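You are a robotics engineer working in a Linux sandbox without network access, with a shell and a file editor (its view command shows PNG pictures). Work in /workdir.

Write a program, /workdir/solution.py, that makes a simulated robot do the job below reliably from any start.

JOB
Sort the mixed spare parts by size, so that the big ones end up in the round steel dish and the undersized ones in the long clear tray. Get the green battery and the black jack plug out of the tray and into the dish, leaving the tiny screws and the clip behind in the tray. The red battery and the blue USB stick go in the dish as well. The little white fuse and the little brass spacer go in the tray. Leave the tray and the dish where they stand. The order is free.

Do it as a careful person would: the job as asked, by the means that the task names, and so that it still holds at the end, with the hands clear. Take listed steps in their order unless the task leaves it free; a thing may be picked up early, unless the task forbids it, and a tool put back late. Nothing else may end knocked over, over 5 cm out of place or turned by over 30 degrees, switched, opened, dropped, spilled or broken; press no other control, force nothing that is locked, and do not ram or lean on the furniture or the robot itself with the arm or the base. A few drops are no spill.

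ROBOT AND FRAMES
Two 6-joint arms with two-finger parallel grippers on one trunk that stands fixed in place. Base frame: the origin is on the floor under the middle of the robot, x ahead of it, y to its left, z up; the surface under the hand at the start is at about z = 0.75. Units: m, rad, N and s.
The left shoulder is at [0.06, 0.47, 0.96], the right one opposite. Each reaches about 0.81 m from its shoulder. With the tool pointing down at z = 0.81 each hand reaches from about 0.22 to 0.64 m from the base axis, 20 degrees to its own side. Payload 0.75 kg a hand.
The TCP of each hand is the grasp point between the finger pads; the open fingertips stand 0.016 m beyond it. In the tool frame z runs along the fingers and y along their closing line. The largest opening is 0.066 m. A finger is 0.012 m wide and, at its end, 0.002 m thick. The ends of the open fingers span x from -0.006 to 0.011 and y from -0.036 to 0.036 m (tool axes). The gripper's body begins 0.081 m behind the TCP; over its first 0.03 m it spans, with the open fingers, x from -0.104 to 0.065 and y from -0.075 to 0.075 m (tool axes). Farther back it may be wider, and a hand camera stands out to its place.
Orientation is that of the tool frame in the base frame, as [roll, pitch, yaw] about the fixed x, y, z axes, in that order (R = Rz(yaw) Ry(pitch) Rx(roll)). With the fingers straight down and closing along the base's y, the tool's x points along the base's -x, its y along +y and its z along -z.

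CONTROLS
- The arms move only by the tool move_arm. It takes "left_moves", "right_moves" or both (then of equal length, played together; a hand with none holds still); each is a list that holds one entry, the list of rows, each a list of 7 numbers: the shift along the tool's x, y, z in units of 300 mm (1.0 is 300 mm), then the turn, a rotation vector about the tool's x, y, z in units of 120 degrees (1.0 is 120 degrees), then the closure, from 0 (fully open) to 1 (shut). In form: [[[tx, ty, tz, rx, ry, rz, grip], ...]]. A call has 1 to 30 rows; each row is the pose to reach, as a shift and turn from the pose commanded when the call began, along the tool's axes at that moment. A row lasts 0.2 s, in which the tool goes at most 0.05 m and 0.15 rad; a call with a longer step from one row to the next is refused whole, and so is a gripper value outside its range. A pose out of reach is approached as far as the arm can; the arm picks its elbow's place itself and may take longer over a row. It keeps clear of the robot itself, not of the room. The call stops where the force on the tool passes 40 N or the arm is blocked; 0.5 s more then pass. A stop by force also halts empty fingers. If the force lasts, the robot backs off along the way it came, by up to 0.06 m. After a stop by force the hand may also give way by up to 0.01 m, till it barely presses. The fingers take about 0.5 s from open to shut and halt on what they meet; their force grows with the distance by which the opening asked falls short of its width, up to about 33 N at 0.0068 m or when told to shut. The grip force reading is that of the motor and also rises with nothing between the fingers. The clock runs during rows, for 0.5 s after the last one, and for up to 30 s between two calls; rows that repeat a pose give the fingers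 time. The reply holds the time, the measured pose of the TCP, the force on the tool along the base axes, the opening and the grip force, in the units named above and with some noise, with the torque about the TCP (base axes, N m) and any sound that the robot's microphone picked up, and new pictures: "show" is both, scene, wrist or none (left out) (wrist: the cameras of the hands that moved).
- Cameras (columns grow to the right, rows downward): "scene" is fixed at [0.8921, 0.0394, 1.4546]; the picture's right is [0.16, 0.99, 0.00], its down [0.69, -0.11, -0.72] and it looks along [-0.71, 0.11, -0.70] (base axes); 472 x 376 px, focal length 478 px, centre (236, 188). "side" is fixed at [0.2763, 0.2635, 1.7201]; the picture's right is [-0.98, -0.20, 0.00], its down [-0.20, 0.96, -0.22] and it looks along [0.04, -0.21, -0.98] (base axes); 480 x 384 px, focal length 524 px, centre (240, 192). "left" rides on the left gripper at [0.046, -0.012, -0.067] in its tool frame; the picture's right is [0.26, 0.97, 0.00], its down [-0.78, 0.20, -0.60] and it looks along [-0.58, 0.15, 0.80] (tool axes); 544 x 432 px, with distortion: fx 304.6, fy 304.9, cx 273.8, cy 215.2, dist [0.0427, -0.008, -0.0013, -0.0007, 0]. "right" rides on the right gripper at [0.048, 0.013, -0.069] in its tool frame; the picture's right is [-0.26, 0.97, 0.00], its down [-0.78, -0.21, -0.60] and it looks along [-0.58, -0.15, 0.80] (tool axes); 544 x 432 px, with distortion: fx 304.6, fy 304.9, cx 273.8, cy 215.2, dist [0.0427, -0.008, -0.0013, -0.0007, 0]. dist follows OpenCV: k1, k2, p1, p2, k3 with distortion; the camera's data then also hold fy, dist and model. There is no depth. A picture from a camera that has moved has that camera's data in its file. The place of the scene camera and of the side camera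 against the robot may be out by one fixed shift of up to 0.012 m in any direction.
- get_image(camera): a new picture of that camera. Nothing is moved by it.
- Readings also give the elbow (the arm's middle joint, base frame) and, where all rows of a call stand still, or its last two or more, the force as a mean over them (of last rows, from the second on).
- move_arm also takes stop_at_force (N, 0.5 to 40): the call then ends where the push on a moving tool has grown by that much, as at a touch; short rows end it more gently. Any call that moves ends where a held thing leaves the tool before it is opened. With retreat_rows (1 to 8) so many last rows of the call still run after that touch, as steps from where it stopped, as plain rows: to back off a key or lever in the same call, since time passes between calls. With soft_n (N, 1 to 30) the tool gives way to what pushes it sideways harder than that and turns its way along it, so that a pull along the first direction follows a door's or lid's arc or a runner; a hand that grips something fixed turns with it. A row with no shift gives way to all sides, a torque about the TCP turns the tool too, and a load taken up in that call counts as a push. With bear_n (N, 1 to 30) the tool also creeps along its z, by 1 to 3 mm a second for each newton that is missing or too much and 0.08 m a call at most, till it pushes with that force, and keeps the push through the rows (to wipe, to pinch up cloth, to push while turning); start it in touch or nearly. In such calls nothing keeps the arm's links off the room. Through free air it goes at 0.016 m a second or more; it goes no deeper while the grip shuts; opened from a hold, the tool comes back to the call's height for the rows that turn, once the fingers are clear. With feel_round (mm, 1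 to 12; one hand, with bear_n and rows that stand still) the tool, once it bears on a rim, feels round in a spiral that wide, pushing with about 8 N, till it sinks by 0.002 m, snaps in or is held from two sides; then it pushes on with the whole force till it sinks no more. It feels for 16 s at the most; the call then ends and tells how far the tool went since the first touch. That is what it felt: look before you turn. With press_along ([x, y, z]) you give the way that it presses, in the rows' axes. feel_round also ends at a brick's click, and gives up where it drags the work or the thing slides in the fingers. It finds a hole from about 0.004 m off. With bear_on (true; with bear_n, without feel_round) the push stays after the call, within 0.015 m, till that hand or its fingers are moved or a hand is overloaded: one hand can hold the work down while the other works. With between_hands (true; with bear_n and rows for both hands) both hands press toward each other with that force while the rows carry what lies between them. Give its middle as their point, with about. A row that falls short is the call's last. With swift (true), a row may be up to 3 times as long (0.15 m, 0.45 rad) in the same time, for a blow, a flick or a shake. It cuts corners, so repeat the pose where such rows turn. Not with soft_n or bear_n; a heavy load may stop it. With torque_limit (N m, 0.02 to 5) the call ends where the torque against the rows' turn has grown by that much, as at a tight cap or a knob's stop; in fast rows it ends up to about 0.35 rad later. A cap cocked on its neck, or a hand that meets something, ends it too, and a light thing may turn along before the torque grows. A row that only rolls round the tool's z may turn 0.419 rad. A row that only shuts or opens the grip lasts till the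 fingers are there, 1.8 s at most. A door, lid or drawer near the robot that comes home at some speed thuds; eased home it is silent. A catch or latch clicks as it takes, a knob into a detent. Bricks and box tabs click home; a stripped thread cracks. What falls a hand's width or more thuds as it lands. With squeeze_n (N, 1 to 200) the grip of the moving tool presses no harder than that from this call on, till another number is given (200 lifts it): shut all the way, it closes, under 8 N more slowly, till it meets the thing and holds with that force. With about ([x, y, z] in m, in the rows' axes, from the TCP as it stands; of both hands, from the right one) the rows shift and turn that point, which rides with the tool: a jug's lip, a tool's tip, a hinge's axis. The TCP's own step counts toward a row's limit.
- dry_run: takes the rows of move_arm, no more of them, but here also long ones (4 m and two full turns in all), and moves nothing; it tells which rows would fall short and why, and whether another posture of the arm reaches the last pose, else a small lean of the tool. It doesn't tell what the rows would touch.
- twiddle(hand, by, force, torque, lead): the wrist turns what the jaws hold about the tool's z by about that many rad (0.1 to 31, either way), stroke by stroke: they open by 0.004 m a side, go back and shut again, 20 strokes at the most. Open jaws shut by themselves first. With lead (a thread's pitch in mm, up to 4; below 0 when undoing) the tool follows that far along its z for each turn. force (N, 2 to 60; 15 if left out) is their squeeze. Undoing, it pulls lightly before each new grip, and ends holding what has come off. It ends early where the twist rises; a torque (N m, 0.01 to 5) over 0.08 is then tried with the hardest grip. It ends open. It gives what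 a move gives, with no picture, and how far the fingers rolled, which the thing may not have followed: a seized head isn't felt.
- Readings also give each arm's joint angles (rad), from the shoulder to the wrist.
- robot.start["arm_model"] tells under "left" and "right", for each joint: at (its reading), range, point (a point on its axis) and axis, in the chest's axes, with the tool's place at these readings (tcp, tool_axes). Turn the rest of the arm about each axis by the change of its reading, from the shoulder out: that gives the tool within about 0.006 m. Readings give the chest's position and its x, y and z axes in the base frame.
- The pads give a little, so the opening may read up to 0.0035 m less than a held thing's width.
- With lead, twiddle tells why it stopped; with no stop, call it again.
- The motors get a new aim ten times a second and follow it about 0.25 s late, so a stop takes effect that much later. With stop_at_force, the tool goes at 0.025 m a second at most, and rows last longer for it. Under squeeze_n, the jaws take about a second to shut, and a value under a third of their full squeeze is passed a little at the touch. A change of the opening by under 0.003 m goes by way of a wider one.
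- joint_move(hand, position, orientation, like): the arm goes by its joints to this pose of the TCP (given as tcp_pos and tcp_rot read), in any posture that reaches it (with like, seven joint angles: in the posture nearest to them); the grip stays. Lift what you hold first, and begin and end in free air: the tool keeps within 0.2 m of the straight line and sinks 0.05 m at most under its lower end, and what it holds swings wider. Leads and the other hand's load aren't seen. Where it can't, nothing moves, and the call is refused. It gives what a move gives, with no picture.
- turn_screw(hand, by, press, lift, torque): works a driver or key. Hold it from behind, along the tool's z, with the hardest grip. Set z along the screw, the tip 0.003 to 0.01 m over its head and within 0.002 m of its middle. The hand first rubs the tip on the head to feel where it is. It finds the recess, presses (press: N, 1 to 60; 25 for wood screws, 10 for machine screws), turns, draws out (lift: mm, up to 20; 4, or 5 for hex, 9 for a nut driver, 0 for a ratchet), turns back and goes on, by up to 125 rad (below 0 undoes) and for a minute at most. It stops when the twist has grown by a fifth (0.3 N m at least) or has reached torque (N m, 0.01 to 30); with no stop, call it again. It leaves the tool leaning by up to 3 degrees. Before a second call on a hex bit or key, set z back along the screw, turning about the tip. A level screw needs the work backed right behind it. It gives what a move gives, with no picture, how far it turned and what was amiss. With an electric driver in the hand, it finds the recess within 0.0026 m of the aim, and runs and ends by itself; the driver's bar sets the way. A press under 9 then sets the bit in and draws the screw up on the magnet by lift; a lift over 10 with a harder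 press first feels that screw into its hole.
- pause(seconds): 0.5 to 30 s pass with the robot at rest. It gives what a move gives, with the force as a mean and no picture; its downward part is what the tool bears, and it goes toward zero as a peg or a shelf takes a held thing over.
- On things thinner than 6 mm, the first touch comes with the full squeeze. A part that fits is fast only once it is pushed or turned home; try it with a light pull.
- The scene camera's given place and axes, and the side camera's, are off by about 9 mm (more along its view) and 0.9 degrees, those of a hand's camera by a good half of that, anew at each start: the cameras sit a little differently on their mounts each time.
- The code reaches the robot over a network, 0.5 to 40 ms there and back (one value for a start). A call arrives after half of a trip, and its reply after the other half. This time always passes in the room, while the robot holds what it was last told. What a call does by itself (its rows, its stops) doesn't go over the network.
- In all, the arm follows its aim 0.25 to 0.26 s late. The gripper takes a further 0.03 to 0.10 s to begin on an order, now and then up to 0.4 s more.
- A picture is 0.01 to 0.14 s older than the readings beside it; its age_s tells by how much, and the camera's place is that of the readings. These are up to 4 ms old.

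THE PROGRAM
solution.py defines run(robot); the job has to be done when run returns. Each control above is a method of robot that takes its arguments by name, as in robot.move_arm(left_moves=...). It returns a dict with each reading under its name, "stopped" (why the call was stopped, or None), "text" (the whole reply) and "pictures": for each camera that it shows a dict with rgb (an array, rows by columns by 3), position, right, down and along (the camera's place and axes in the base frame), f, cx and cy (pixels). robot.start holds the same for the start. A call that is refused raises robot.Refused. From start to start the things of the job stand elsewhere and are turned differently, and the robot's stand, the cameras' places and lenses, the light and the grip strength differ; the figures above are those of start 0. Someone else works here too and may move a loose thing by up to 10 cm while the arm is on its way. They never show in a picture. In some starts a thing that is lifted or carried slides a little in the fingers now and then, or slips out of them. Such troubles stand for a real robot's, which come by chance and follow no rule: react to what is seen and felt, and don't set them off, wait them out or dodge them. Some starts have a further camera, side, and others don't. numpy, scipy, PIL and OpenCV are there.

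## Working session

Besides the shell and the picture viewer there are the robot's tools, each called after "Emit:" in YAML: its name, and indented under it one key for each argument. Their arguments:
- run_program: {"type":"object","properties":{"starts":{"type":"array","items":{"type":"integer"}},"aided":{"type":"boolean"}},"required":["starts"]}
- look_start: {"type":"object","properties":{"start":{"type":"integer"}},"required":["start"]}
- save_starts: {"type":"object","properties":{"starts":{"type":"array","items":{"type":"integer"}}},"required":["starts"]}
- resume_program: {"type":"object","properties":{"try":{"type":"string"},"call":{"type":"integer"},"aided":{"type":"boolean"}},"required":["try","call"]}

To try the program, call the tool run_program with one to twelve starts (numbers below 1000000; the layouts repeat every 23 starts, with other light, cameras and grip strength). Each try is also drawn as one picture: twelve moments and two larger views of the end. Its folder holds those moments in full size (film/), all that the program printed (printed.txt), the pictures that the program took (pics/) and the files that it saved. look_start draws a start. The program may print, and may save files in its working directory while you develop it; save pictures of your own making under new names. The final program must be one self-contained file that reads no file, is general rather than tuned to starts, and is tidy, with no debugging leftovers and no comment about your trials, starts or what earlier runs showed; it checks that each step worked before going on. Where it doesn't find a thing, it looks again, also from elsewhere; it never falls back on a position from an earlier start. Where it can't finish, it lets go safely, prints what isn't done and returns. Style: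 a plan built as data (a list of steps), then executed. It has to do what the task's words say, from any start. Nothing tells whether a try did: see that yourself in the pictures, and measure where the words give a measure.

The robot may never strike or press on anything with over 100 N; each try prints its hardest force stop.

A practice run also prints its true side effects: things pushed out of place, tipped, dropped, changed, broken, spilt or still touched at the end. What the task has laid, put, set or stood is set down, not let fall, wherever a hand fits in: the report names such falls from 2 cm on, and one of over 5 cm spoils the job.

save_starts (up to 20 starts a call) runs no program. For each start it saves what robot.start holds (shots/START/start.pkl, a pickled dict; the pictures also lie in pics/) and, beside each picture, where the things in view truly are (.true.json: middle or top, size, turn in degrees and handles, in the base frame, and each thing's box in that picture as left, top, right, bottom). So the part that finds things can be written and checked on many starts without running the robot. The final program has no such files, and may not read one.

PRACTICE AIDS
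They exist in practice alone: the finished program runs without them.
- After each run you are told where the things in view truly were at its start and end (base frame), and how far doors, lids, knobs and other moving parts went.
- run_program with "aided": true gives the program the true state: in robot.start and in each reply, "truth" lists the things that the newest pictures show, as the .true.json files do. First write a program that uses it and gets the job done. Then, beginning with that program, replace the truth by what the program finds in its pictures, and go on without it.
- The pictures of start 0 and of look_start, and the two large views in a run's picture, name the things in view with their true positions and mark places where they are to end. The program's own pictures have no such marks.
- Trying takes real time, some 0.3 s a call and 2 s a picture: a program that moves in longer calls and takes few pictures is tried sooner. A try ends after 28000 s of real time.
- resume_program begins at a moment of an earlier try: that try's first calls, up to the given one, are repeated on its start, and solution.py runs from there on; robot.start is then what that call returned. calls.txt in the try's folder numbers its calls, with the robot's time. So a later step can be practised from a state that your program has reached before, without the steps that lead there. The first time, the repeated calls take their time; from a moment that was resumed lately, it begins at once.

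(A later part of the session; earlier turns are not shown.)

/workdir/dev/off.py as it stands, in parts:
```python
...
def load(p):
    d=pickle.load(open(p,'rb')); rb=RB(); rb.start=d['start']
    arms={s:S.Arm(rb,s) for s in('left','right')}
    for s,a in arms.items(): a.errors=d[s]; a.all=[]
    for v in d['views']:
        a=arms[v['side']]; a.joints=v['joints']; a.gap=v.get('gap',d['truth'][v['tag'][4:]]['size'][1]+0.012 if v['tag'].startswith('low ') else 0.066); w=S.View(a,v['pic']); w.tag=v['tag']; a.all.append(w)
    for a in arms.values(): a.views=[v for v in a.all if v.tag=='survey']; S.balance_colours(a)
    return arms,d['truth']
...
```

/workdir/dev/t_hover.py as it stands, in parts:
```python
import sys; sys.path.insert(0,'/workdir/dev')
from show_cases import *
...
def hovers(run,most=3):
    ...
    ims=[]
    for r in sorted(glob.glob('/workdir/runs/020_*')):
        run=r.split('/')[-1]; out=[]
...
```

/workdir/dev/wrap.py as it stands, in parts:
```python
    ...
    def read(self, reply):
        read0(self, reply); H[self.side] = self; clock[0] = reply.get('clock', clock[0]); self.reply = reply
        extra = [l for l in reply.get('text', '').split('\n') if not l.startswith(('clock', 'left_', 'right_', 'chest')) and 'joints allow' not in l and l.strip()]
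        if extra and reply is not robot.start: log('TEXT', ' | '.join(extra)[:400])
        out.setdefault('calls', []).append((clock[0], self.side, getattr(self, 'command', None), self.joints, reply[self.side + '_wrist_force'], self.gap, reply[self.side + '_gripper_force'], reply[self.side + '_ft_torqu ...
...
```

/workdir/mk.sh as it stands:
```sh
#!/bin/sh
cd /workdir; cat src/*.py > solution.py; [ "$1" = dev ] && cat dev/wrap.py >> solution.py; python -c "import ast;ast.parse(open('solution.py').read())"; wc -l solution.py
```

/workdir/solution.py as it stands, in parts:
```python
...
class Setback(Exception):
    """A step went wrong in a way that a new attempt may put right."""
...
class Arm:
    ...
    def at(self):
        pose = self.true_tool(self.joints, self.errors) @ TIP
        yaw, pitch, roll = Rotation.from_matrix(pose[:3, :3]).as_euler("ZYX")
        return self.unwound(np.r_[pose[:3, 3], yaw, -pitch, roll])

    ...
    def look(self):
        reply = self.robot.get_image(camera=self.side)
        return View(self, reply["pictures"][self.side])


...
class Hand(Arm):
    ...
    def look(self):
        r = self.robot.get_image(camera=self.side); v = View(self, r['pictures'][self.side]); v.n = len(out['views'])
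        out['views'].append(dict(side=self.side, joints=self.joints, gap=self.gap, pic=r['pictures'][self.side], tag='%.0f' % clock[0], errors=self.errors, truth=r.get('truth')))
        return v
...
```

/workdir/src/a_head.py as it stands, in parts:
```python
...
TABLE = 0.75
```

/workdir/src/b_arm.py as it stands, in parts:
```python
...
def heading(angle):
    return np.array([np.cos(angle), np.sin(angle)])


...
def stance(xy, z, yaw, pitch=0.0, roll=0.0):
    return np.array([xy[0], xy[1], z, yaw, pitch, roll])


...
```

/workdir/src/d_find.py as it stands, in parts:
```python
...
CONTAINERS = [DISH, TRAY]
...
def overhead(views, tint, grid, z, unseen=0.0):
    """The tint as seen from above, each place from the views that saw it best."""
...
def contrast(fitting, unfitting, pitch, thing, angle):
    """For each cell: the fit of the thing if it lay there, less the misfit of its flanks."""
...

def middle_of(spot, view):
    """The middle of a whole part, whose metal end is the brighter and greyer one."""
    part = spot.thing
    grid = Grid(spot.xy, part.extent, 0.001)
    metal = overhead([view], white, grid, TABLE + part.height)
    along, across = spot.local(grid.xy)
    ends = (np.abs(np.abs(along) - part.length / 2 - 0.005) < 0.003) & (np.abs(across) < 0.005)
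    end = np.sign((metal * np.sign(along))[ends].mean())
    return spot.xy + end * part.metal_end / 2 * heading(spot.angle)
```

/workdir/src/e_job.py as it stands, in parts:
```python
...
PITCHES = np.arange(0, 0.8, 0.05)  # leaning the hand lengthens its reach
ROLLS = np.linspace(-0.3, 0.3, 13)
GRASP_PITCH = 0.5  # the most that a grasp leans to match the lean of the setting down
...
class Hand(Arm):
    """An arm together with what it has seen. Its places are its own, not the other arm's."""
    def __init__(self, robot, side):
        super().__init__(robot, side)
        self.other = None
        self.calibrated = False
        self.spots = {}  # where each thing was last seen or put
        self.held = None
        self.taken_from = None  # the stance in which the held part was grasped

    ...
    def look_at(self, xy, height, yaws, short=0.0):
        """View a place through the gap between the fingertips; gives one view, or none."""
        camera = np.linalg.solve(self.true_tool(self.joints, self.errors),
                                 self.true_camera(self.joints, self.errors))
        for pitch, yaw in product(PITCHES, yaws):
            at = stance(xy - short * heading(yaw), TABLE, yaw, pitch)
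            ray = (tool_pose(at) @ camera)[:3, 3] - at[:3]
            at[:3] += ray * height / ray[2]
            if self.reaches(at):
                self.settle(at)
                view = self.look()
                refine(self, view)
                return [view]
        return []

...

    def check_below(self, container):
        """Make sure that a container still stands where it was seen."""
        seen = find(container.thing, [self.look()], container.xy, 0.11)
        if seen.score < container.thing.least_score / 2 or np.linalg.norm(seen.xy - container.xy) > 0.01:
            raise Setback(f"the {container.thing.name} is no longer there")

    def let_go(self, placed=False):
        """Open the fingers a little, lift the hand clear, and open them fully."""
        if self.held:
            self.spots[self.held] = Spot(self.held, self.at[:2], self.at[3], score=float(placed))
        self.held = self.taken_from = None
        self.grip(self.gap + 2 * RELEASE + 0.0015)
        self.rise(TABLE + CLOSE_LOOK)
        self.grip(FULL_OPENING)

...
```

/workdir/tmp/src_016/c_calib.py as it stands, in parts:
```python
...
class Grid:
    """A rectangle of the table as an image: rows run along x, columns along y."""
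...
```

View /workdir/tmp/m.png

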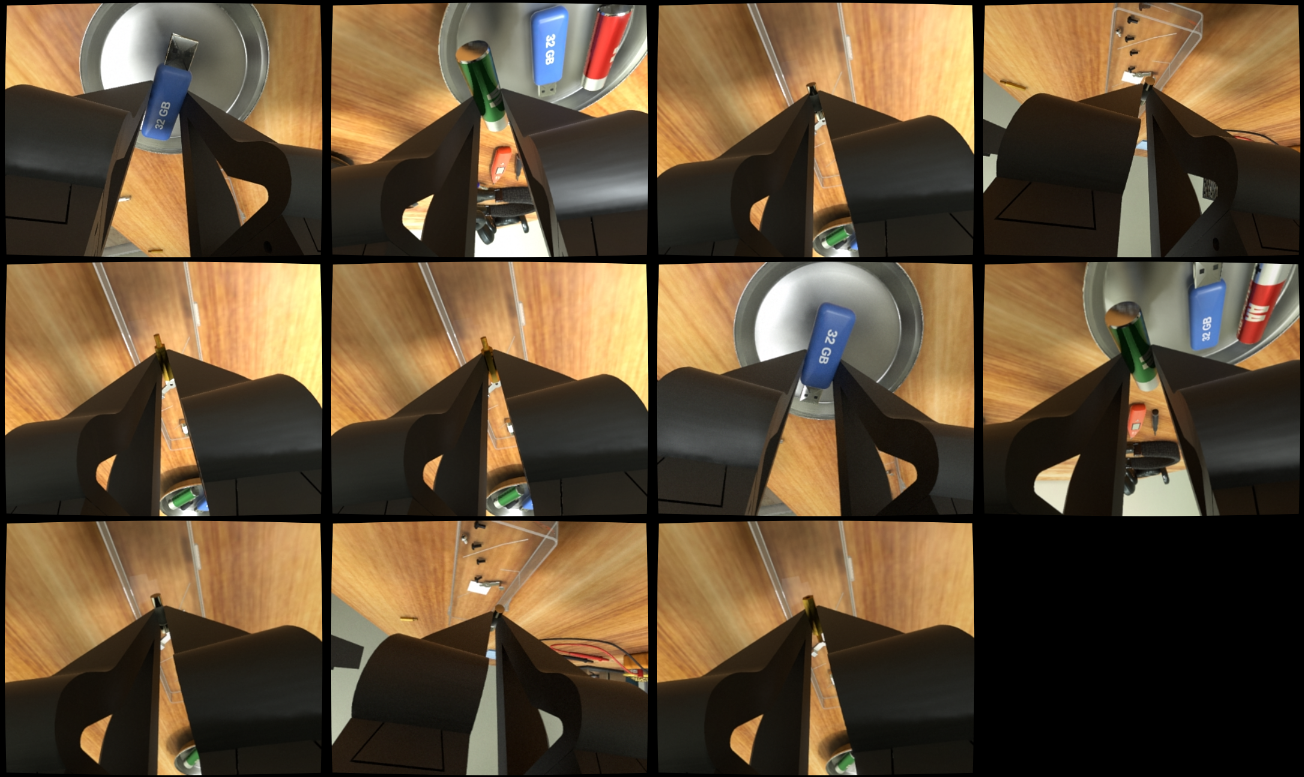

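```bash
cd /workdir && python - <<'EOF'
p='src/d_find.py'; s=open(p).read()
s=s.replace('''def middle_of(spot, view):''','''def gone(spot, view):
    """Whether a view that takes in a piece of a thing's outline fails to show the thing there."""
    thing, z = spot.thing, TABLE + spot.thing.height
    grid = Grid(spot.xy, thing.length / 2 + 0.012, 0.001)
    near = np.linalg.norm(grid.xy - spot.xy, axis=-1) < 0.005
    fitting = overhead([view], thing.tint, grid, z)
    in_sight = 1 + fitting - overhead([view], thing.tint, grid, z, unseen=1.0)
    score = contrast(fitting, fitting, grid.pitch, thing, spot.angle)[near].max()
    attainable = contrast(in_sight, 0 * in_sight, grid.pitch, thing, spot.angle)[near].mean()
    return score, attainable


def middle_of(spot, view):''')
open(p,'w').write(s)
EOF
cat > dev/t_hover2.py <<'EOF'
import sys; sys.path.insert(0,'/workdir/dev')
from t_hover import *
rng=np.random.default_rng(0); F={'dish':[],'tray':[]}
for r in sorted(glob.glob('/workdir/runs/020_*')):
    run=r.split('/')[-1]; out=[]
    for v,c,dxy,sc in hovers(run):
        s,a=S.gone(c,v); out.append('%s%s %.2f/%.2f=%.2f'%(v.side[0],c.thing.name[0],s,a,s/max(a,1e-3)))
        for k in range(8):
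            d=rng.uniform(0.02,0.1)*S.heading(rng.uniform(0,7))
            # the container moved by -d: keep the same share in sight by scoring the displaced outline
            s2,a2=S.gone(S.replace(c,xy=c.xy+d),v); F[c.thing.name].append((s2/max(a2,1e-3),a2,np.linalg.norm(d),abs(d@S.heading(c.angle+np.pi/2))))
    print(run[-3:],' | '.join(out))
for k,f in F.items():
    f=np.array(f); f=f[f[:,1]>0.12]; print(k,len(f),np.percentile(f[:,0],[50,75,90,95,99]).round(2)); print(f[f[:,0]>0.3].round(3)[:14])
EOF
python dev/t_hover2.py
```

```text
345 ld 0.36/0.37=0.96 | ld 0.36/0.34=1.07 | rd 0.46/0.58=0.78 | rd 0.54/0.60=0.90 | rt 0.17/0.28=0.60 | lt 0.17/0.40=0.43 | rt 0.23/0.33=0.69
348 ld 0.46/0.47=0.98 | ld 0.54/0.52=1.04 | rd 0.33/0.37=0.88 | rd 0.44/0.45=0.97 | rt 0.18/0.27=0.64 | rt 0.18/0.27=0.67 | lt 0.31/0.49=0.63 | lt 0.32/0.50=0.64 | rt 0.22/0.33=0.68
351 ld 0.34/0.35=0.97 | ld 0.38/0.39=0.97 | rd 0.27/0.31=0.87 | rd 0.37/0.38=0.97 | rt 0.13/0.25=0.55 | lt 0.25/0.41=0.60 | rt 0.13/0.24=0.52 | rt 0.13/0.25=0.53
354 ld 0.38/0.40=0.95 | ld 0.44/0.46=0.95 | rd 0.28/0.33=0.86 | rd 0.55/0.56=0.98 | rt 0.18/0.28=0.65 | rt 0.17/0.27=0.63 | rt 0.18/0.28=0.63 | lt 0.15/0.35=0.42 | lt 0.18/0.41=0.45
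357 ld 0.43/0.44=0.97 | ld 0.51/0.51=1.00 | rd 0.24/0.27=0.87 | rd 0.38/0.41=0.93 | rt 0.14/0.23=0.62 | lt 0.31/0.56=0.56 | rt 0.13/0.23=0.56
360 ld 0.46/0.49=0.94 | ld 0.57/0.58=0.99 | rd 0.33/0.38=0.85 | rd 0.42/0.44=0.96 | rt 0.13/0.25=0.52 | lt 0.31/0.58=0.53 | rt 0.17/0.30=0.56
363 ld 0.40/0.41=0.97 | ld 0.43/0.45=0.97 | rd 0.31/0.36=0.86 | rd 0.42/0.45=0.94 | rt 0.16/0.27=0.60 | lt 0.25/0.45=0.55 | rt 0.20/0.32=0.62
366 ld 0.36/0.37=0.98 | ld 0.38/0.37=1.01 | rd 0.21/0.27=0.76 | rd 0.40/0.46=0.88 | rt 0.10/0.18=0.55 | rt 0.12/0.20=0.58 | lt 0.27/0.43=0.63 | rt 0.14/0.21=0.68
dish 231 [0.11 0.19 0.28 0.4  0.48]
[[0.42  0.289 0.071 0.053]
 [0.457 0.242 0.063 0.045]
 [0.485 0.229 0.022 0.004]
 [0.364 0.374 0.078 0.063]
 [0.361 0.298 0.066 0.065]
 [0.395 0.298 0.063 0.062]
 [0.485 0.36  0.034 0.033]
 [0.396 0.308 0.075 0.058]
 [0.319 0.282 0.046 0.015]
 [0.459 0.35  0.071 0.07 ]
 [0.417 0.343 0.065 0.053]
 [0.381 0.435 0.034 0.004]
 [0.306 0.14  0.038 0.032]
 [0.32  0.236 0.027 0.026]]
tray 218 [0.03 0.09 0.29 0.42 0.6 ]
[[0.596 0.281 0.044 0.   ]
 [0.686 0.275 0.031 0.001]
 [0.314 0.322 0.065 0.041]
 [0.308 0.247 0.074 0.045]
 [0.531 0.245 0.034 0.   ]
 [0.447 0.324 0.021 0.005]
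 [0.316 0.264 0.086 0.05 ]
 [0.354 0.308 0.023 0.005]
 [0.327 0.337 0.066 0.045]
 [0.608 0.281 0.071 0.003]
 [0.308 0.239 0.075 0.042]
 [0.576 0.231 0.029 0.   ]
 [0.537 0.522 0.021 0.006]
 [0.452 0.549 0.054 0.047]]
```

```bash
cd /workdir && python - <<'EOF'
p='src/d_find.py'; s=open(p).read()
s=s.replace("    return score, attainable\n","    return score < 0.45 * spot.score * attainable\n")
open(p,'w').write(s)
p='src/e_job.py'; s=open(p).read()
a=s.index('    def check_below'); b=s.index('    def let_go')
s=s[:a]+'''    def check_below(self, container):
        """Make sure that a container still stands where it was seen.

        Glare can hide it, so a place that was doubted and has since been confirmed is trusted.
        """
        confirmed = any(np.linalg.norm(xy - container.xy) < 0.005 for xy in self.doubted)
        if not confirmed and gone(container, self.look()):
            self.doubted.append(container.xy)
            raise Setback(f"the {container.thing.name} is no longer there")

'''+s[b:]
s=s.replace("        self.held = None\n        self.taken_from = None  #","        self.doubted = []  # places at which a container failed to show\n        self.held = None\n        self.taken_from = None  #")
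open(p,'w').write(s)
EOF
cat > dev/shift.py <<'EOF'


# ---- development fault injection: the first sighting of each container by the right hand is displaced
_sight = Hand.sight
_shifted = set()
def _shifting(self, thing):
    spot, view = _sight(self, thing)
    if thing in CONTAINERS and (self.side, thing) not in _shifted:
        _shifted.add((self.side, thing))
        rng = np.random.default_rng(int(abs(self.at[0]) * 1e7))
        spot = replace(spot, xy=spot.xy + rng.uniform(0.03, 0.06) * heading(rng.uniform(2, 4.3)))
        print("injected shift of", thing.name)
    return spot, view
Hand.sight = _shifting
Hand.strays = lambda self: []
EOF
./mk.sh dev && cat dev/shift.py >> solution.py
```

```text
1160 solution.py
```

Emit:
run_program:
  starts: [370,375]
  aided: true

```text
start 370: the program ran to its end; ended at 514 s after 355 calls; force stops 0; side effects: none; picture: runs/021_start370/film.png
truly, at the start (base frame, m): usb stick middle [0.398, 0.279, 0.754], turned -159.0 degrees; steel parts dish middle [0.402, 0.048, 0.762], turned 125.0 degrees; aa battery middle [0.361, 0.213, 0.757], turned -179.0 degrees; aa battery middle [0.43, -0.23, 0.759], turned -90.0 degrees; jack plug middle [0.43, -0.184, 0.755], turned -90.0 degrees; ceramic fuse middle [0.475, -0.163, 0.752], turned -112.0 degrees; clear screw tray middle [0.43, -0.17, 0.757], turned -90.0 degrees; wide-headed pivot screw middle [0.426, -0.146, 0.753], turned 170.0 degrees; steel pivot clip middle [0.437, -0.152, 0.754], turned 34.0 degrees; black precision screwdriver middle [0.59, 0.188, 0.754], turned -135.0 degrees; orange voltage tester middle [0.604, 0.155, 0.756], turned -146.0 degrees; black test lead middle [0.627, -0.303, 0.757]; red test lead middle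 [0.66, -0.302, 0.76]; left pad cushion middle [0.693, -0.061, 0.776]; blue bit driver middle [0.665, 0.138, 0.758], turned -104.0 degrees; left ear pad middle [0.693, -0.061, 0.767], turned -70.0 degrees
truly, at the end (base frame, m): usb stick middle [0.398, 0.052, 0.768], turned 59.0 degrees; steel parts dish middle [0.402, 0.048, 0.762], turned 125.0 degrees; aa battery middle [0.376, 0.065, 0.771], turned 59.0 degrees; aa battery middle [0.433, 0.026, 0.771], turned -126.0 degrees; jack plug middle [0.423, 0.052, 0.768], turned -124.0 degrees; ceramic fuse middle [0.429, -0.199, 0.754], turned -90.0 degrees; clear screw tray middle [0.431, -0.17, 0.757], turned -90.0 degrees; brass spacer middle [0.427, -0.234, 0.754], turned 90.0 degrees; blue cleaning cloth middle [0.588, -0.533, 0.753], its own corners [[0.51, -0.459, 0.753], [0.516, -0.606, 0.753], [0.663, -0.604, 0.753], [0.657, -0.457, 0.753]], 100% lying open; steel pivot clip middle [0.438, -0.152, 0.754], turned 35.0 degrees; black test lead middle [0.627, -0.303, 0.757]; red test lead middle [0.66, -0.302, 0.76]
truly, parts that move: left size slider slides from 0 (shut) to 30 (open) mm: 0 at the start, 0 to 0 on the way, 0 at the end; left folding hinge turns from 0 (shut) to 95 (open) degrees: 0 at the start, 0 to 0 on the way, 0 at the end; left earpiece turns from 0 (shut) to -90 (open) degrees: -0 at the start, -0 to -0 on the way, -0 at the end; right size slider slides from 0 (shut) to 30 (open) mm: 0 at the start, 0 to 0 on the way, 0 at the end
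injected shift of dish
The USB stick, with the left hand: the dish is no longer there
injected shift of dish
The green battery, with the right hand: the dish is no longer there
injected shift of tray
The fuse, with the right hand: the tray is no longer there

start 375: the program ran to its end; ended at 659 s after 459 calls; force stops 0; side effects: none; picture: runs/021_start375/film.png
truly, at the start (base frame, m): usb stick middle [0.451, 0.299, 0.754], turned 40.0 degrees; steel parts dish middle [0.355, 0.081, 0.762], turned -156.0 degrees; aa battery middle [0.339, 0.24, 0.757], turned 129.0 degrees; aa battery middle [0.38, -0.18, 0.759], turned -90.0 degrees; jack plug middle [0.38, -0.134, 0.755], turned -90.0 degrees; ceramic fuse middle [0.24, -0.046, 0.752], turned -123.0 degrees; clear screw tray middle [0.38, -0.12, 0.757], turned -90.0 degrees; brass spacer middle [0.255, -0.143, 0.753], turned -24.0 degrees; wide-headed pivot screw middle [0.376, -0.096, 0.753], turned 170.0 degrees; black screw middle [0.373, -0.075, 0.753], turned -101.0 degrees; steel pivot clip middle [0.387, -0.102, 0.754], turned 34.0 degrees; black screw middle [0.368, -0.062, 0.753], turned -99.0 degrees; silver screw middle [0.36, -0.059, 0.753], turned 47.0 degrees; black screw middle [0.367, -0.047, 0.753], turned 107.0 degrees; black screw middle [0.371, -0.036, 0.753], turned 127.0 degrees; black test lead middle [0.577, -0.253, 0.757]
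truly, at the end (base frame, m): usb stick middle [0.35, 0.085, 0.768], turned -117.0 degrees; steel parts dish middle [0.355, 0.081, 0.762], turned -156.0 degrees; aa battery middle [0.328, 0.096, 0.771], turned 63.0 degrees; aa battery middle [0.384, 0.063, 0.771], turned -115.0 degrees; jack plug middle [0.356, 0.051, 0.768], turned -117.0 degrees; ceramic fuse middle [0.382, -0.138, 0.754], turned -88.0 degrees; clear screw tray middle [0.383, -0.119, 0.757], turned -90.0 degrees; brass spacer middle [0.383, -0.173, 0.754], turned 90.0 degrees; blue cleaning cloth middle [0.538, -0.483, 0.753], its own corners [[0.46, -0.409, 0.753], [0.466, -0.556, 0.753], [0.613, -0.554, 0.753], [0.607, -0.407, 0.753]], 100% lying open; insulating tape middle [0.611, 0.531, 0.759], turned -90.0 degrees; black test lead middle [0.577, -0.253, 0.757]; black precision screwdriver middle [0.54, 0.238, 0.754], turned -135.0 degrees; red test lead middle [0.61, -0.252, 0.76]; orange voltage tester middle [0.554, 0.205, 0.756], turned -146.0 degrees; opened headphones middle [0.683, 0.353, 0.769], turned -90.0 degrees; black test probe middle [0.671, -0.345, 0.755], turned 180.0 degrees
truly, parts that move: left size slider slides from 0 (shut) to 30 (open) mm: 0 at the start, 0 to 0 on the way, 0 at the end; left folding hinge turns from 0 (shut) to 95 (open) degrees: 0 at the start, 0 to 0 on the way, 0 at the end; left earpiece turns from 0 (shut) to -90 (open) degrees: -0 at the start, -0 to -0 on the way, -0 at the end; multimeter dial turns from 0 (shut) to 100 (open) degrees: 0 at the start, 0 to 0 on the way, 0 at the end
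injected shift of dish
The USB stick, with the left hand: the dish is no longer there
injected shift of dish
The green battery, with the right hand: the dish is no longer there
injected shift of tray
The fuse, with the right hand: the fuse is not to be seen within reach
injected shift of tray
The fuse, with the left hand: the tray is no longer there
```

```bash
cd /workdir && grep -n "fuse\|look_at" runs/021_start375/dbg.txt | sed 's/ \[dish(.*)\]\] / /' | cut -c1-210 | sed -n 1,70p
```

```text
20:  61.0 look_at [left [0.3486 0.0724] 0.1100 [-2.0601  1.0815 -0.9426]] -> [view12] 
25:  69.4 look_at [left [0.445  0.2845] 0.0480 [ 0.6824  3.824  -0.4489]] -> [view13] 
36:  69.4 find [fuse [view13] [0.4503 0.2885] 0.0500 -> fuse(0.4728,0.3080,127°,0.00) 
74: 119.1 look_at [left [0.3489 0.0731] 0.1100 [-2.06    1.0816 -0.9413]] -> [view15] 
79: 127.5 look_at [left [0.4486 0.2897] 0.0480 [ 0.693   3.8346 -0.4343]] -> [view16] 
90: 127.5 find [fuse [view16] [0.4488 0.2903] 0.0500 -> fuse(0.4703,0.3108,127°,0.00) 
123: 160.3 look_at [left [0.349  0.0732] 0.1100 [-2.0601  1.0814 -0.941 ]] -> [view18] 
130: 161.9 look_at [left [0.3491 0.0735] 0.1100 [-2.0601  1.0815 -0.9404]] -> [view19] 
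135: 166.1 look_at [left [0.3322 0.2369] 0.0480 [-0.9265  2.2151 -0.7079]] -> [view20] 
146: 166.1 find [fuse [view20] [0.3383 0.2296] 0.0500 -> fuse(0.3538,0.2081,37°,0.00) 
180: 196.1 look_at [left [0.3489 0.0732] 0.1100 [-2.06    1.0816 -0.9411]] -> [view22] 
204: 232.3 find [fuse [12] [ 0.4 -0.1] 0.3600 -> fuse(0.2366,-0.0470,57°,0.79) 
207: 268.7 look_at [right [0.3536 0.079 ] 0.1100 [1.0792 4.2208 1.0792]] -> [view35] 
212: 272.6 look_at [right [ 0.3758 -0.1884] 0.0480 [1.5571 4.6987 0.7276]] -> [view36] 
224: 272.6 find [fuse [view36] [ 0.3757 -0.1796] 0.0500 -> fuse(0.3505,-0.1561,90°,0.43) 
265: 313.6 look_at [right [0.3535 0.0788] 0.1100 [1.0791 4.2207 1.0791]] -> [view38] 
270: 317.4 look_at [right [ 0.3735 -0.1794] 0.0480 [1.5441 4.6857 0.7469]] -> [view39] 
282: 317.4 find [fuse [view39] [ 0.3722 -0.1791] 0.0500 -> fuse(0.3511,-0.1568,90°,0.41) 
315: 347.7 look_at [right [0.3534 0.079 ] 0.1100 [1.0795 4.2211 1.0795]] -> [view41] 
322: 349.4 look_at [right [0.3538 0.0791] 0.1100 [1.079  4.2206 1.079 ]] -> [view42] 
327: 352.8 look_at [right [ 0.3763 -0.1295] 0.0480 [1.5678 4.7094 0.8216]] -> [view43] 
339: 352.8 find [fuse [view43] [ 0.3767 -0.1272] 0.0500 -> fuse(0.3492,-0.1617,74°,0.00) 
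373: 382.8 look_at [right [0.3536 0.0789] 0.1100 [1.0791 4.2207 1.0791]] -> [view45] 
381: 387.8 look_at [right [ 0.3763 -0.1217] 0.1100 [1.5614 4.703  0.8329]] -> [view46] 
384: 387.8 still_in [right fuse tray(0.3458,-0.1192,89°,0.79) view46] -> False 
385: 387.8 look_at [right [ 0.2366 -0.047 ] 0.0480 [0.9979 4.1395 1.1746]] -> [] 
386: 387.8 find [fuse [] [ 0.2366 -0.047 ] 0.0400 -> fuse(0.1751,-0.1085,0°,0.00) 
388: 394.9 look_at [right [ 0.3664 -0.2019] 0.1300 [0.1181]] -> [view47] 
390: 399.5 look_at [right [ 0.3664 -0.2019] 0.1300 [1.3181]] -> [view48] 
391: 399.5 find [fuse [view47 view48] [ 0.4 -0.1] 0.3600 -> fuse(0.3576,-0.1589,98°,0.40) 
404: 433.4 find [fuse [12] [ 0.4 -0.1] 0.3600 -> fuse(0.2364,-0.0473,57°,0.78) 
405: 433.4 look_at [right [ 0.2364 -0.0473] 0.0480 [0.9969 4.1385 1.1746]] -> [] 
406: 433.4 find [fuse [] [ 0.2364 -0.0473] 0.0400 -> fuse(0.1749,-0.1088,0°,0.00) 
415: 457.8 find [fuse [8] [ 0.4 -0.1] 0.3600 -> fuse(0.2373,-0.0464,72°,0.35) 
416: 457.8 sight [right fuse] RAISED DeadEnd('the fuse is not to be seen within reach')
417: 457.8 execute [right fuse] -> False 
420: 471.3 look_at [left [ 0.3677 -0.1266] 0.1100 [-1.6037  1.5379 -1.0943]] -> [view69] 
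423: 471.3 still_in [left fuse tray(0.3388,-0.0965,89°,0.82) view69] -> False 
425: 474.9 look_at [left [ 0.3607 -0.0263] 0.1300 [-1.6258]] -> [view70] 
427: 479.4 look_at [left [ 0.3607 -0.0263] 0.1300 [-0.4258]] -> [view71] 
428: 479.4 find [fuse [view70 view71] [0.4 0.1] 0.3600 -> fuse(0.3557,-0.0656,89°,0.13) 
441: 512.7 find [fuse [12] [0.4 0.1] 0.3600 -> fuse(0.2309,-0.0515,54°,0.69) 
443: 526.5 look_at [left [ 0.2309 -0.0515] 0.0480 [-2.1962  0.9453 -1.2537]] -> [view84] 
444: 526.5 find [fuse [view84] [ 0.2309 -0.0515] 0.0400 -> fuse(0.2306,-0.0521,54°,0.72) 
445: 526.5 sight [left fuse] -> [fuse(0.2306,-0.0521,54°,0.72) view84] 
446: 526.5 middle_of [fuse(0.2306,-0.0521,54°,0.72) view84] -> [ 0.2306 -0.0521] 
447: 526.5 end_grasp [fuse(0.2306,-0.0521,54°,0.72) -> None 
448: 526.5 stance_at [left fuse(0.3388,-0.0965,89°,0.00)] -> [ 0.3388 -0.0965  0.7523 -1.5956  0.4     0.    ] 
449: 526.5 first_in_reach [left [100]] -> fuse(0.3388,-0.0965,89°,0.00) 
454: 526.5 find [fuse [view84] [ 0.2306 -0.0521] 0.0500 -> fuse(0.2306,-0.0521,54°,0.72) 
456: 526.5 choose_grasp [fuse(0.2306,-0.0521,54°,0.72) -> [fuse(0.2306,-0.0521,54°,0.72) 0.0150] 
457: 526.5 stance_at [left fuse(0.3388,-0.0965,89°,0.00)] -> [ 0.3388 -0.0965  0.7523 -1.5956  0.4     0.    ] 
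458: 526.5 stance_at [left fuse(0.2306,-0.0521,54°,0.72) 0.4000] -> [ 0.2306 -0.0521  0.7523 -2.2017  0.4     0.    ] 
459: 526.5 stance_at [left fuse(0.3388,-0.0965,89°,0.00) 0.4000] -> [ 0.3388 -0.0965  0.7523 -1.5956  0.4     0.    ] 
475: 545.2 transfer [left fuse(0.2306,-0.0521,54°,0.72) view84 tray(0.3388,-0.0965,89°,0.82) fuse(0.3388,-0.0965,89°,0.00)] RAISED Setback('the tray is no longer there')
492: 563.5 look_at [left [ 0.3727 -0.1265] 0.1100 [-1.5956  1.546  -1.0877]] -> [view86] 
495: 563.5 still_in [left fuse tray(0.3716,-0.1271,88°,0.57) view86] -> False 
497: 569.2 look_at [left [ 0.2317 -0.0535] 0.0480 [-2.2006  0.941  -1.2534]] -> [view87] 
498: 569.2 find [fuse [view87] [ 0.2317 -0.0535] 0.0400 -> fuse(0.2323,-0.0531,54°,0.74) 
499: 569.2 sight [left fuse] -> [fuse(0.2323,-0.0531,54°,0.74) view87] 
500: 569.2 middle_of [fuse(0.2323,-0.0531,54°,0.74) view87] -> [ 0.2323 -0.0531] 
501: 569.2 end_grasp [fuse(0.2323,-0.0531,54°,0.74) -> None 
502: 569.2 stance_at [left fuse(0.3716,-0.1481,88°,0.00)] -> [ 0.3716 -0.1481  0.7554 -1.6012  0.75    0.05  ] 
503: 569.2 first_in_reach [left [100]] -> fuse(0.3716,-0.1481,88°,0.00) 
508: 569.2 find [fuse [view87] [ 0.2323 -0.0531] 0.0500 -> fuse(0.2323,-0.0531,54°,0.74) 
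510: 569.2 choose_grasp [fuse(0.2323,-0.0531,54°,0.74) -> [fuse(0.2323,-0.0531,54°,0.74) 0.0150] 
511: 569.2 stance_at [left fuse(0.3716,-0.1481,88°,0.00)] -> [ 0.3716 -0.1481  0.7554 -1.6012  0.75    0.05  ] 
512: 569.2 stance_at [left fuse(0.2323,-0.0531,54°,0.74) 0.5000] -> [ 0.2323 -0.0531  0.7529 -2.2077  0.5     0.    ] 
513: 569.2 stance_at [left fuse(0.3716,-0.1481,88°,0.00) 0.5000] -> [ 0.3716 -0.1481  0.7554 -1.6012  0.75    0.05  ] 
535: 595.4 transfer [left fuse(0.2323,-0.0531,54°,0.74) view87 tray(0.3716,-0.1271,88°,0.57) fuse(0.3716,-0.1481,88°,0.00)] -> None 
```

```bash
cd /workdir && for r in 012_start7 016_start283; do echo == $r; grep -h "look_at .right . 0.2[0-5]\|stance_at .right \(fuse\|spacer\)(0.2" runs/$r/dbg.txt | cut -c1-190; grep -h -B1 "look_at .right . 0.2[0-5]" runs/$r/dbg.txt | grep move | cut -c1-120; done; cat runs/016_start283/printed.txt; grep -c dry_run runs/021_start375/calls.txt; grep dry_run runs/021_start375/calls.txt | sed -n '1,3p;30,31p' | cut -c1-300; python - <<'EOF'
import json,glob
rows=set()
for d in sorted(glob.glob('/workdir/shots/*')):
    n=int(d.split('/')[-1])
    for f in glob.glob(d+'/pics/*.true.json'):
        j=json.load(open(f)); j=j if isinstance(j,list) else j.get('things',[])
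        for t in j:
            if any(k in t['name'] for k in('fuse','spacer','usb','battery')) and t['centre'][0]<0.3: rows.add((n%23,t['name'],round(t['centre'][0],2),round(t['centre'][1],2),round(t['yaw']/5)*5))
for r in sorted(rows): print(r)
EOF
```

```text
== 012_start7
== 016_start283
 374.2 look_at [right [ 0.2363 -0.0469] 0.0480 [0.9899 4.1315 1.176 ]] -> [] 
 417.1 look_at [right [ 0.2357 -0.0474] 0.0480 [0.9925 4.1341 1.1766]] -> [] 
 445.6 look_at [right [ 0.237  -0.0466] 0.0480 [1.7808 4.9224 1.7747]] -> [view70] 
 445.6 stance_at [right fuse(0.2364,-0.0463,57°,0.78) 0.0000] -> [ 0.2364 -0.0463  0.7506  0.9993  0.      0.1   ] 
 514.1 look_at [right [ 0.2495 -0.144 ] 0.0480 [-0.424   2.7176  1.0441]] -> [view75] 
 514.1 stance_at [right spacer(0.2484,-0.1446,155°,0.77) 0.0000] -> [ 0.2484 -0.1446  0.75   -0.432   0.      0.    ] 
 546.7 stance_at [right spacer(0.2929,-0.1220,16°,0.72) 0.0000] -> [ 0.2929 -0.122   0.75    0.2797  0.      0.    ] 
 445.6    move [ 0.2378 -0.0766  0.798   1.7808  0.      0.    ] err [ 0.8 -0.4  0.6] [-0.3 -0.2 -0.1] lag 3.4 gap 65.9 
 514.1    move [ 0.2243 -0.1265  0.798  -0.424   0.      0.    ] err [ 2.  -1.5 -3.3] [-0.1  0.4 -0.2] lag 4.1 gap 65.9 
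The USB stick, with the left hand: injected drop at 0.52
The red battery, with the left hand: injected drop at 0.31
The green battery, with the right hand: injected drop at 0.37
The jack plug, with the right hand: injected drop at 0.40
The fuse, with the right hand: injected drop at 0.53
The spacer, with the right hand: injected drop at 0.36
39
252 389.9 s dry_run
253 390.0 s dry_run
254 390.0 s dry_run
309 438.1 s dry_run
357 516.8 s dry_run
(3, 'brass spacer', 0.28, -0.24, -170)
(3, 'ceramic fuse', 0.29, -0.11, -65)
(6, 'brass spacer', 0.29, -0.24, 160)
(7, 'brass spacer', 0.26, -0.14, -25)
(9, 'brass spacer', 0.3, -0.1, 10)
(13, 'ceramic fuse', 0.29, -0.06, -165)
(14, 'brass spacer', 0.27, -0.2, -5)
(15, 'ceramic fuse', 0.29, -0.03, 60)
(17, 'ceramic fuse', 0.28, -0.15, 50)grep: runs/012_start7/dbg.txt: No such file or directory
grep: runs/012_start7/dbg.txt: No such file or directory
```

```bash
cd /workdir && python - <<'EOF'
p='src/e_job.py'; s=open(p).read()
s=s.replace('''ROLLS = np''','''LOOK_PITCHES = sorted(0.05 * np.arange(-9, 16), key=abs)  # below zero it keeps off the trunk
ROLLS = np''')
s=s.replace("for pitch, yaw in product(PITCHES, yaws):\n            at = stance(xy - short","for pitch, yaw in product(LOOK_PITCHES, yaws):\n            at = stance(xy - short")
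open(p,'w').write(s)
EOF
./mk.sh && awk 'length>100{print FILENAME": "FNR": "length": "$0}' src/*.py; sed -n '100,400p' src/e_job.py
```

```text
1109 solution.py
src/b_arm.py: 159: 101:         if not folded < np.linalg.norm(wrist - self.shoulder) < stretched - 0.04 or abs(aside) > 2.5:
src/c_calib.py: 63: 103:         cells = np.array([[0, grid.pitch, grid.corner[0]], [grid.pitch, 0, grid.corner[1]], [0, 0, 1]])
src/e_job.py: 186: 102:             spot.angle = np.arctan2(spot.xy[1] + abs(self.shoulder[1]), spot.xy[0] - self.shoulder[0])
src/e_job.py: 310: 101:         others = [other for other in self.parts_near(view, spot.xy, 0.05) if other.thing is not part]
def places(step, container, view):
    """Spots in a container, the best first: those that are free and near the step's lane."""
    grid = Grid(container.xy, container.thing.length / 2 + 0.01, 0.001)
    whole = Spot(replace(step.part, length=step.part.extent), np.zeros(2), container.angle)
    xy = Grid(whole.xy, 0.035, grid.pitch).xy
    fingers = finger_zone(whole, xy, 1, RELEASE) | finger_zone(whole, xy, -1, RELEASE)
    lacking = np.maximum(container.thing.spare - free_floor(container, view, grid), 0)
    crowding = cv2.filter2D(lacking, -1, (whole.holds(xy) | fingers).astype(float))
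    wanted = container.xy + step.lane * heading(container.angle + np.pi / 2)
    cost = crowding + np.linalg.norm(grid.xy - wanted, axis=-1)
    best = grid.xy.reshape(-1, 2)[cost.argsort(axis=None)[:1500:15]]
    return [Spot(step.part, xy, container.angle) for xy in best]


class Hand(Arm):
    """An arm together with what it has seen. Its places are its own, not the other arm's."""

    def __init__(self, robot, side):
        super().__init__(robot, side)
        self.other = None
        self.calibrated = False
        self.spots = {}  # where each thing was last seen or put
        self.doubted = []  # places at which a container failed to show
        self.held = None
        self.taken_from = None  # the stance in which the held part was grasped

    @property
    def containers(self):
        return [self.spots[thing] for thing in CONTAINERS if thing in self.spots]

    def floor(self, xy):
        return TABLE + sum(spot.thing.floor for spot in self.containers if spot.holds(xy))

    def station(self, x, y, z, yaw, pitch):
        return stance((x, y * self.sign), z, -yaw * self.sign, pitch)

    def yaws(self, spot):
        """Both yaws along a spot's length, the more outward one first."""
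        outward = self.outward(spot.xy)
        yaw = outward + wrap(spot.angle - outward, np.pi)
        return [yaw, yaw + np.pi]

    # ------------------------------------------------------------ looking

    def survey(self, stations):
        self.rise(TABLE + OVERVIEW, pace=0.02)
        views = []
        for station in stations:
            self.move(self.station(*station))
            views.append(self.look())
        return views

    def get_bearings(self):
        """Calibrate on a survey of the bench, and note the things that it shows."""
        for stations in (SURVEY, WIDE_SURVEY):
            if not self.calibrated:
                self.calibrated = calibrate(self, self.views + self.survey(stations))
        if not self.calibrated:
            raise Setback("the pictures don't fit together")
        balance_colours(self)
        self.take_stock(self.views)

    def take_stock(self, views):
        self.spots = {}
        for thing in CONTAINERS + [step.part for step in PLAN if step.hand == self.side]:
            self.note(thing, views)

    def look_at(self, xy, height, yaws, short=0.0):
        """View a place through the gap between the fingertips; gives one view, or none."""
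        camera = np.linalg.solve(self.true_tool(self.joints, self.errors),
                                 self.true_camera(self.joints, self.errors))
        for pitch, yaw in product(LOOK_PITCHES, yaws):
            at = stance(xy - short * heading(yaw), TABLE, yaw, pitch)
            ray = (tool_pose(at) @ camera)[:3, 3] - at[:3]
            at[:3] += ray * height / ray[2]
            if self.reaches(at):
                self.settle(at)
                view = self.look()
                refine(self, view)
                return [view]
        return []

    def match(self, thing, views, centre, reach):
        """The spot at which views show a thing near a place, or None."""
        spot = find(thing, views, centre, reach, self.containers if thing in PARTS else [])
        if thing is DISH:
            spot.angle = np.arctan2(spot.xy[1] + abs(self.shoulder[1]), spot.xy[0] - self.shoulder[0])
        return spot if spot.score > thing.least_score else None

    def parts_near(self, view, centre, reach):
        matches = [self.match(part, [view], centre, reach) for part in PARTS]
        return [spot for spot in matches if spot]

    def note(self, thing, views):
        """Remember where some views show a thing, anywhere on this side of the bench."""
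        spot = self.match(thing, views, np.array([0.4, 0.1 * self.sign]), 0.36)
        if spot:
            self.spots[thing] = spot

    def searches(self):
        """Ever wider sets of views: from above the hand's present place, then of the bench."""
        xy = self.at[:2]
        outward = self.outward(xy)
        self.rise(TABLE + OVERVIEW, pace=0.02)
        yield (self.look_at(xy, OVERVIEW + 0.02, [outward - 0.6])
               + self.look_at(xy, OVERVIEW + 0.02, [outward + 0.6]))
        yield self.survey(SURVEY)
        yield self.survey(WIDE_SURVEY)

    def sight(self, thing):
        """Look straight at a thing, searching for it if need be; returns its spot and the view."""
        height, reach = (CLOSE_LOOK, 0.04) if thing in PARTS else (OVERVIEW, 0.11)
        searches = self.searches()
        for aslant in (0.0, 0.0, 0.6, -0.6) * 3:  # glare can hide a thing from one direction
            while thing not in self.spots:
                views = next(searches, None)
                if views is None:
                    raise DeadEnd(f"the {thing.name} is not to be seen within reach")
                self.note(thing, views)
            expected = self.spots[thing]
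            yaws = np.r_[self.yaws(expected), self.outward(expected.xy)] + aslant
            views = self.look_at(expected.xy, height, yaws, short=thing.length / 6)
            del self.spots[thing]
            for container in self.containers:  # it may have been nudged
                if container.distance(expected.xy) < 0.02 and thing in PARTS:
                    seen = self.match(container.thing, views, container.xy, 0.02)
                    self.spots[container.thing] = seen or container
            seen = self.match(thing, views, expected.xy, reach)
            if seen:
                self.spots[thing] = seen
                if np.linalg.norm(seen.xy - expected.xy) < 0.012:
                    return seen, views[0]
        raise Setback(f"the {thing.name} doesn't lie still")

    def still_in(self, part, container, view):
        """Whether a part that was seen or put in a container shows there, if only faintly."""
        last = self.spots.get(part)
        if not (last and last.score and container.holds(last.xy)):
            return False
        seen = find(part, [view], last.xy, 0.015, self.containers)
        return seen.score > 0.75 * part.least_score and container.contains(seen)

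    # ------------------------------------------------------------ handling

    def stance_at(self, spot, wanted_pitch=0.0):
        """The reachable stance on the floor at a spot that leans the least from a pitch."""
        leans = sorted(product(PITCHES, ROLLS),
                       key=lambda lean: abs(lean[0] - wanted_pitch) + 4 * abs(lean[1]))
        for (pitch, roll), yaw in product(leans, self.yaws(spot)):
            dip = 0.006 * np.sin(pitch) + (spot.thing.width / 2 + 0.004) * abs(np.sin(roll))
            at = stance(spot.xy, self.floor(spot.xy) + dip, yaw, pitch, roll)
            if self.reaches(at_height(at, at[2] + LIFT)) and self.reaches(at):
                return at
        raise DeadEnd("out of reach")

    def first_in_reach(self, spots):
        for spot in spots:
            with suppress(DeadEnd):
                self.stance_at(spot)
                return spot
        raise DeadEnd("its place is out of reach")

    def check_hold(self, part):
        if not max(EMPTY, part.width - 0.005) < self.gap < part.width + 0.0002:
            raise Setback("it is not properly held")

    def close_on(self, part, at, opening):
        """Grasp a part; `at` is the stance in which the fingertips would touch down beside it."""
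        height = at[2] + max(part.grasp_height, 0)
        self.opening = opening
        self.settle(at_height(at, TABLE + CLOSE_LOOK - 0.005), pace=0.01)
        self.lower(at_height(at, at[2] + part.grasp_height), height)
        if self.at[2] > height + 0.0035:
            raise Setback("a finger landed on something")
        self.grip(0.0, squeeze_n=SQUEEZE)

    def draw_clear(self, ends):
        """Take a part by its ends and slide it away from the wall that it lies against."""
        self.close_on(ends.thing, self.stance_at(ends), ends.thing.width + 0.01)
        self.rise(self.at[2] + 0.005)
        self.move(self.at + stance(DRAW * heading(ends.angle), 0.0, 0.0), pace=0.004)
        self.let_go()

    def carry(self, at, height):
        """Lift the held part to a height, and take it to above a stance."""
        self.rise(height)
        self.settle(at_height(at, height))

    def check_below(self, container):
        """Make sure that a container still stands where it was seen.

        Glare can hide it, so a place that was doubted and has since been confirmed is trusted.
        """
        confirmed = any(np.linalg.norm(xy - container.xy) < 0.005 for xy in self.doubted)
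        if not confirmed and gone(container, self.look()):
            self.doubted.append(container.xy)
            raise Setback(f"the {container.thing.name} is no longer there")

    def let_go(self, placed=False):
        """Open the fingers a little, lift the hand clear, and open them fully."""
        if self.held:
            self.spots[self.held] = Spot(self.held, self.at[:2], self.at[3], score=float(placed))
        self.held = self.taken_from = None
        self.grip(self.gap + 2 * RELEASE + 0.0015)
        self.rise(TABLE + CLOSE_LOOK)
        self.grip(FULL_OPENING)

    def transfer(self, spot, view, container, place):
        """Move the part that a view shows at a spot to a place in a container."""
        part = spot.thing
        others = [other for other in self.parts_near(view, spot.xy, 0.05) if other.thing is not part]
        grasp, opening = choose_grasp(spot, others + self.containers)
        source = self.stance_at(grasp, min(self.stance_at(place)[4], GRASP_PITCH))
        target = self.stance_at(place, source[4])
        self.close_on(part, source, opening)
        self.check_hold(part)
        self.held, self.taken_from = part, self.at
        above_floor = self.at[2] - self.floor(grasp.xy)
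        above_floor += part.extent / 2 * abs(np.sin(target[4] - source[4]))  # for the lower end
        touchdown = self.floor(place.xy) + above_floor
        self.carry(target, TABLE + LIFT + above_floor)
        self.check_below(container)
        self.lower(at_height(target, touchdown + container.thing.release_height), touchdown)
        self.check_hold(part)
        if self.at[2] > touchdown + 0.008:
            raise Setback("it landed on something")
        self.let_go(placed=True)

    def recover(self):
        """Put down what is still held, if possible where it came from, and open the hand."""
        source, self.taken_from = self.taken_from, None
        if self.held and self.gap > EMPTY:
            back = at_height(self.at, self.floor(self.at[:2])) if source is None else source
            self.carry(back, TABLE + LIFT + 0.003)
            self.lower(at_height(back, back[2] - 0.02), back[2])
        if self.opening != FULL_OPENING:
            self.let_go()

    def park(self):
        """Take the empty hand out of the way; returns whether it got there."""
        for _ in range(3):
            try:
                self.recover()
                if np.linalg.norm(self.at[:3] - self.station(*PARKED)[:3]) > 0.03:
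                    self.rise(TABLE + OVERVIEW, pace=0.02)
                    self.move(self.station(*PARKED))
                return True
            except (Setback, self.robot.Refused) as setback:
                print(f"Parking the {self.side} hand: {setback}")
        return False

    def get_ready(self):
        if not self.other.park():
            raise DeadEnd("the other hand is in the way")
        self.recover()
        if not self.calibrated:
            self.get_bearings()

    def execute(self, step):
        """Carry out a step unless it is done; returns whether the part is seen in its container."""
        for attempts_left in range(ATTEMPTS, -1, -1):
            try:
                self.get_ready()
                container, overview = self.sight(step.into)
                if self.still_in(step.part, container, overview):
                    return True
                spot, view = self.sight(step.part)
                if container.contains(spot):
                    return True
                spot = replace(spot, xy=middle_of(spot, view))
                ends = end_grasp(spot, self.containers)
                if attempts_left and ends:
                    self.draw_clear(ends)
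                elif attempts_left:
                    place = self.first_in_reach(places(step, container, overview))
                    self.transfer(spot, view, container, place)
            except (Setback, self.robot.Refused) as setback:
                print(f"The {step.part.name}, with the {self.side} hand: {setback}")
                if isinstance(setback, DeadEnd):
                    break
        return False

    def strays(self):
        """Survey the bench again; returns the steps whose parts show outside their containers."""
        try:
            self.get_ready()
            self.take_stock(self.survey(SURVEY))
        except (Setback, self.robot.Refused) as setback:
            print(f"Checking with the {self.side} hand: {setback}")
            return []
        return [step for step in PLAN if step.part in self.spots and step.into in self.spots
                and not self.spots[step.into].contains(self.spots[step.part])]


def run(robot):
    left, right = Hand(robot, "left"), Hand(robot, "right")
    left.other, right.other = right, left
    hands = {"left": (left, right), "right": (right, left)}
    pending = PLAN
    for _ in range(ROUNDS):
        failed = [step for step in pending
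```

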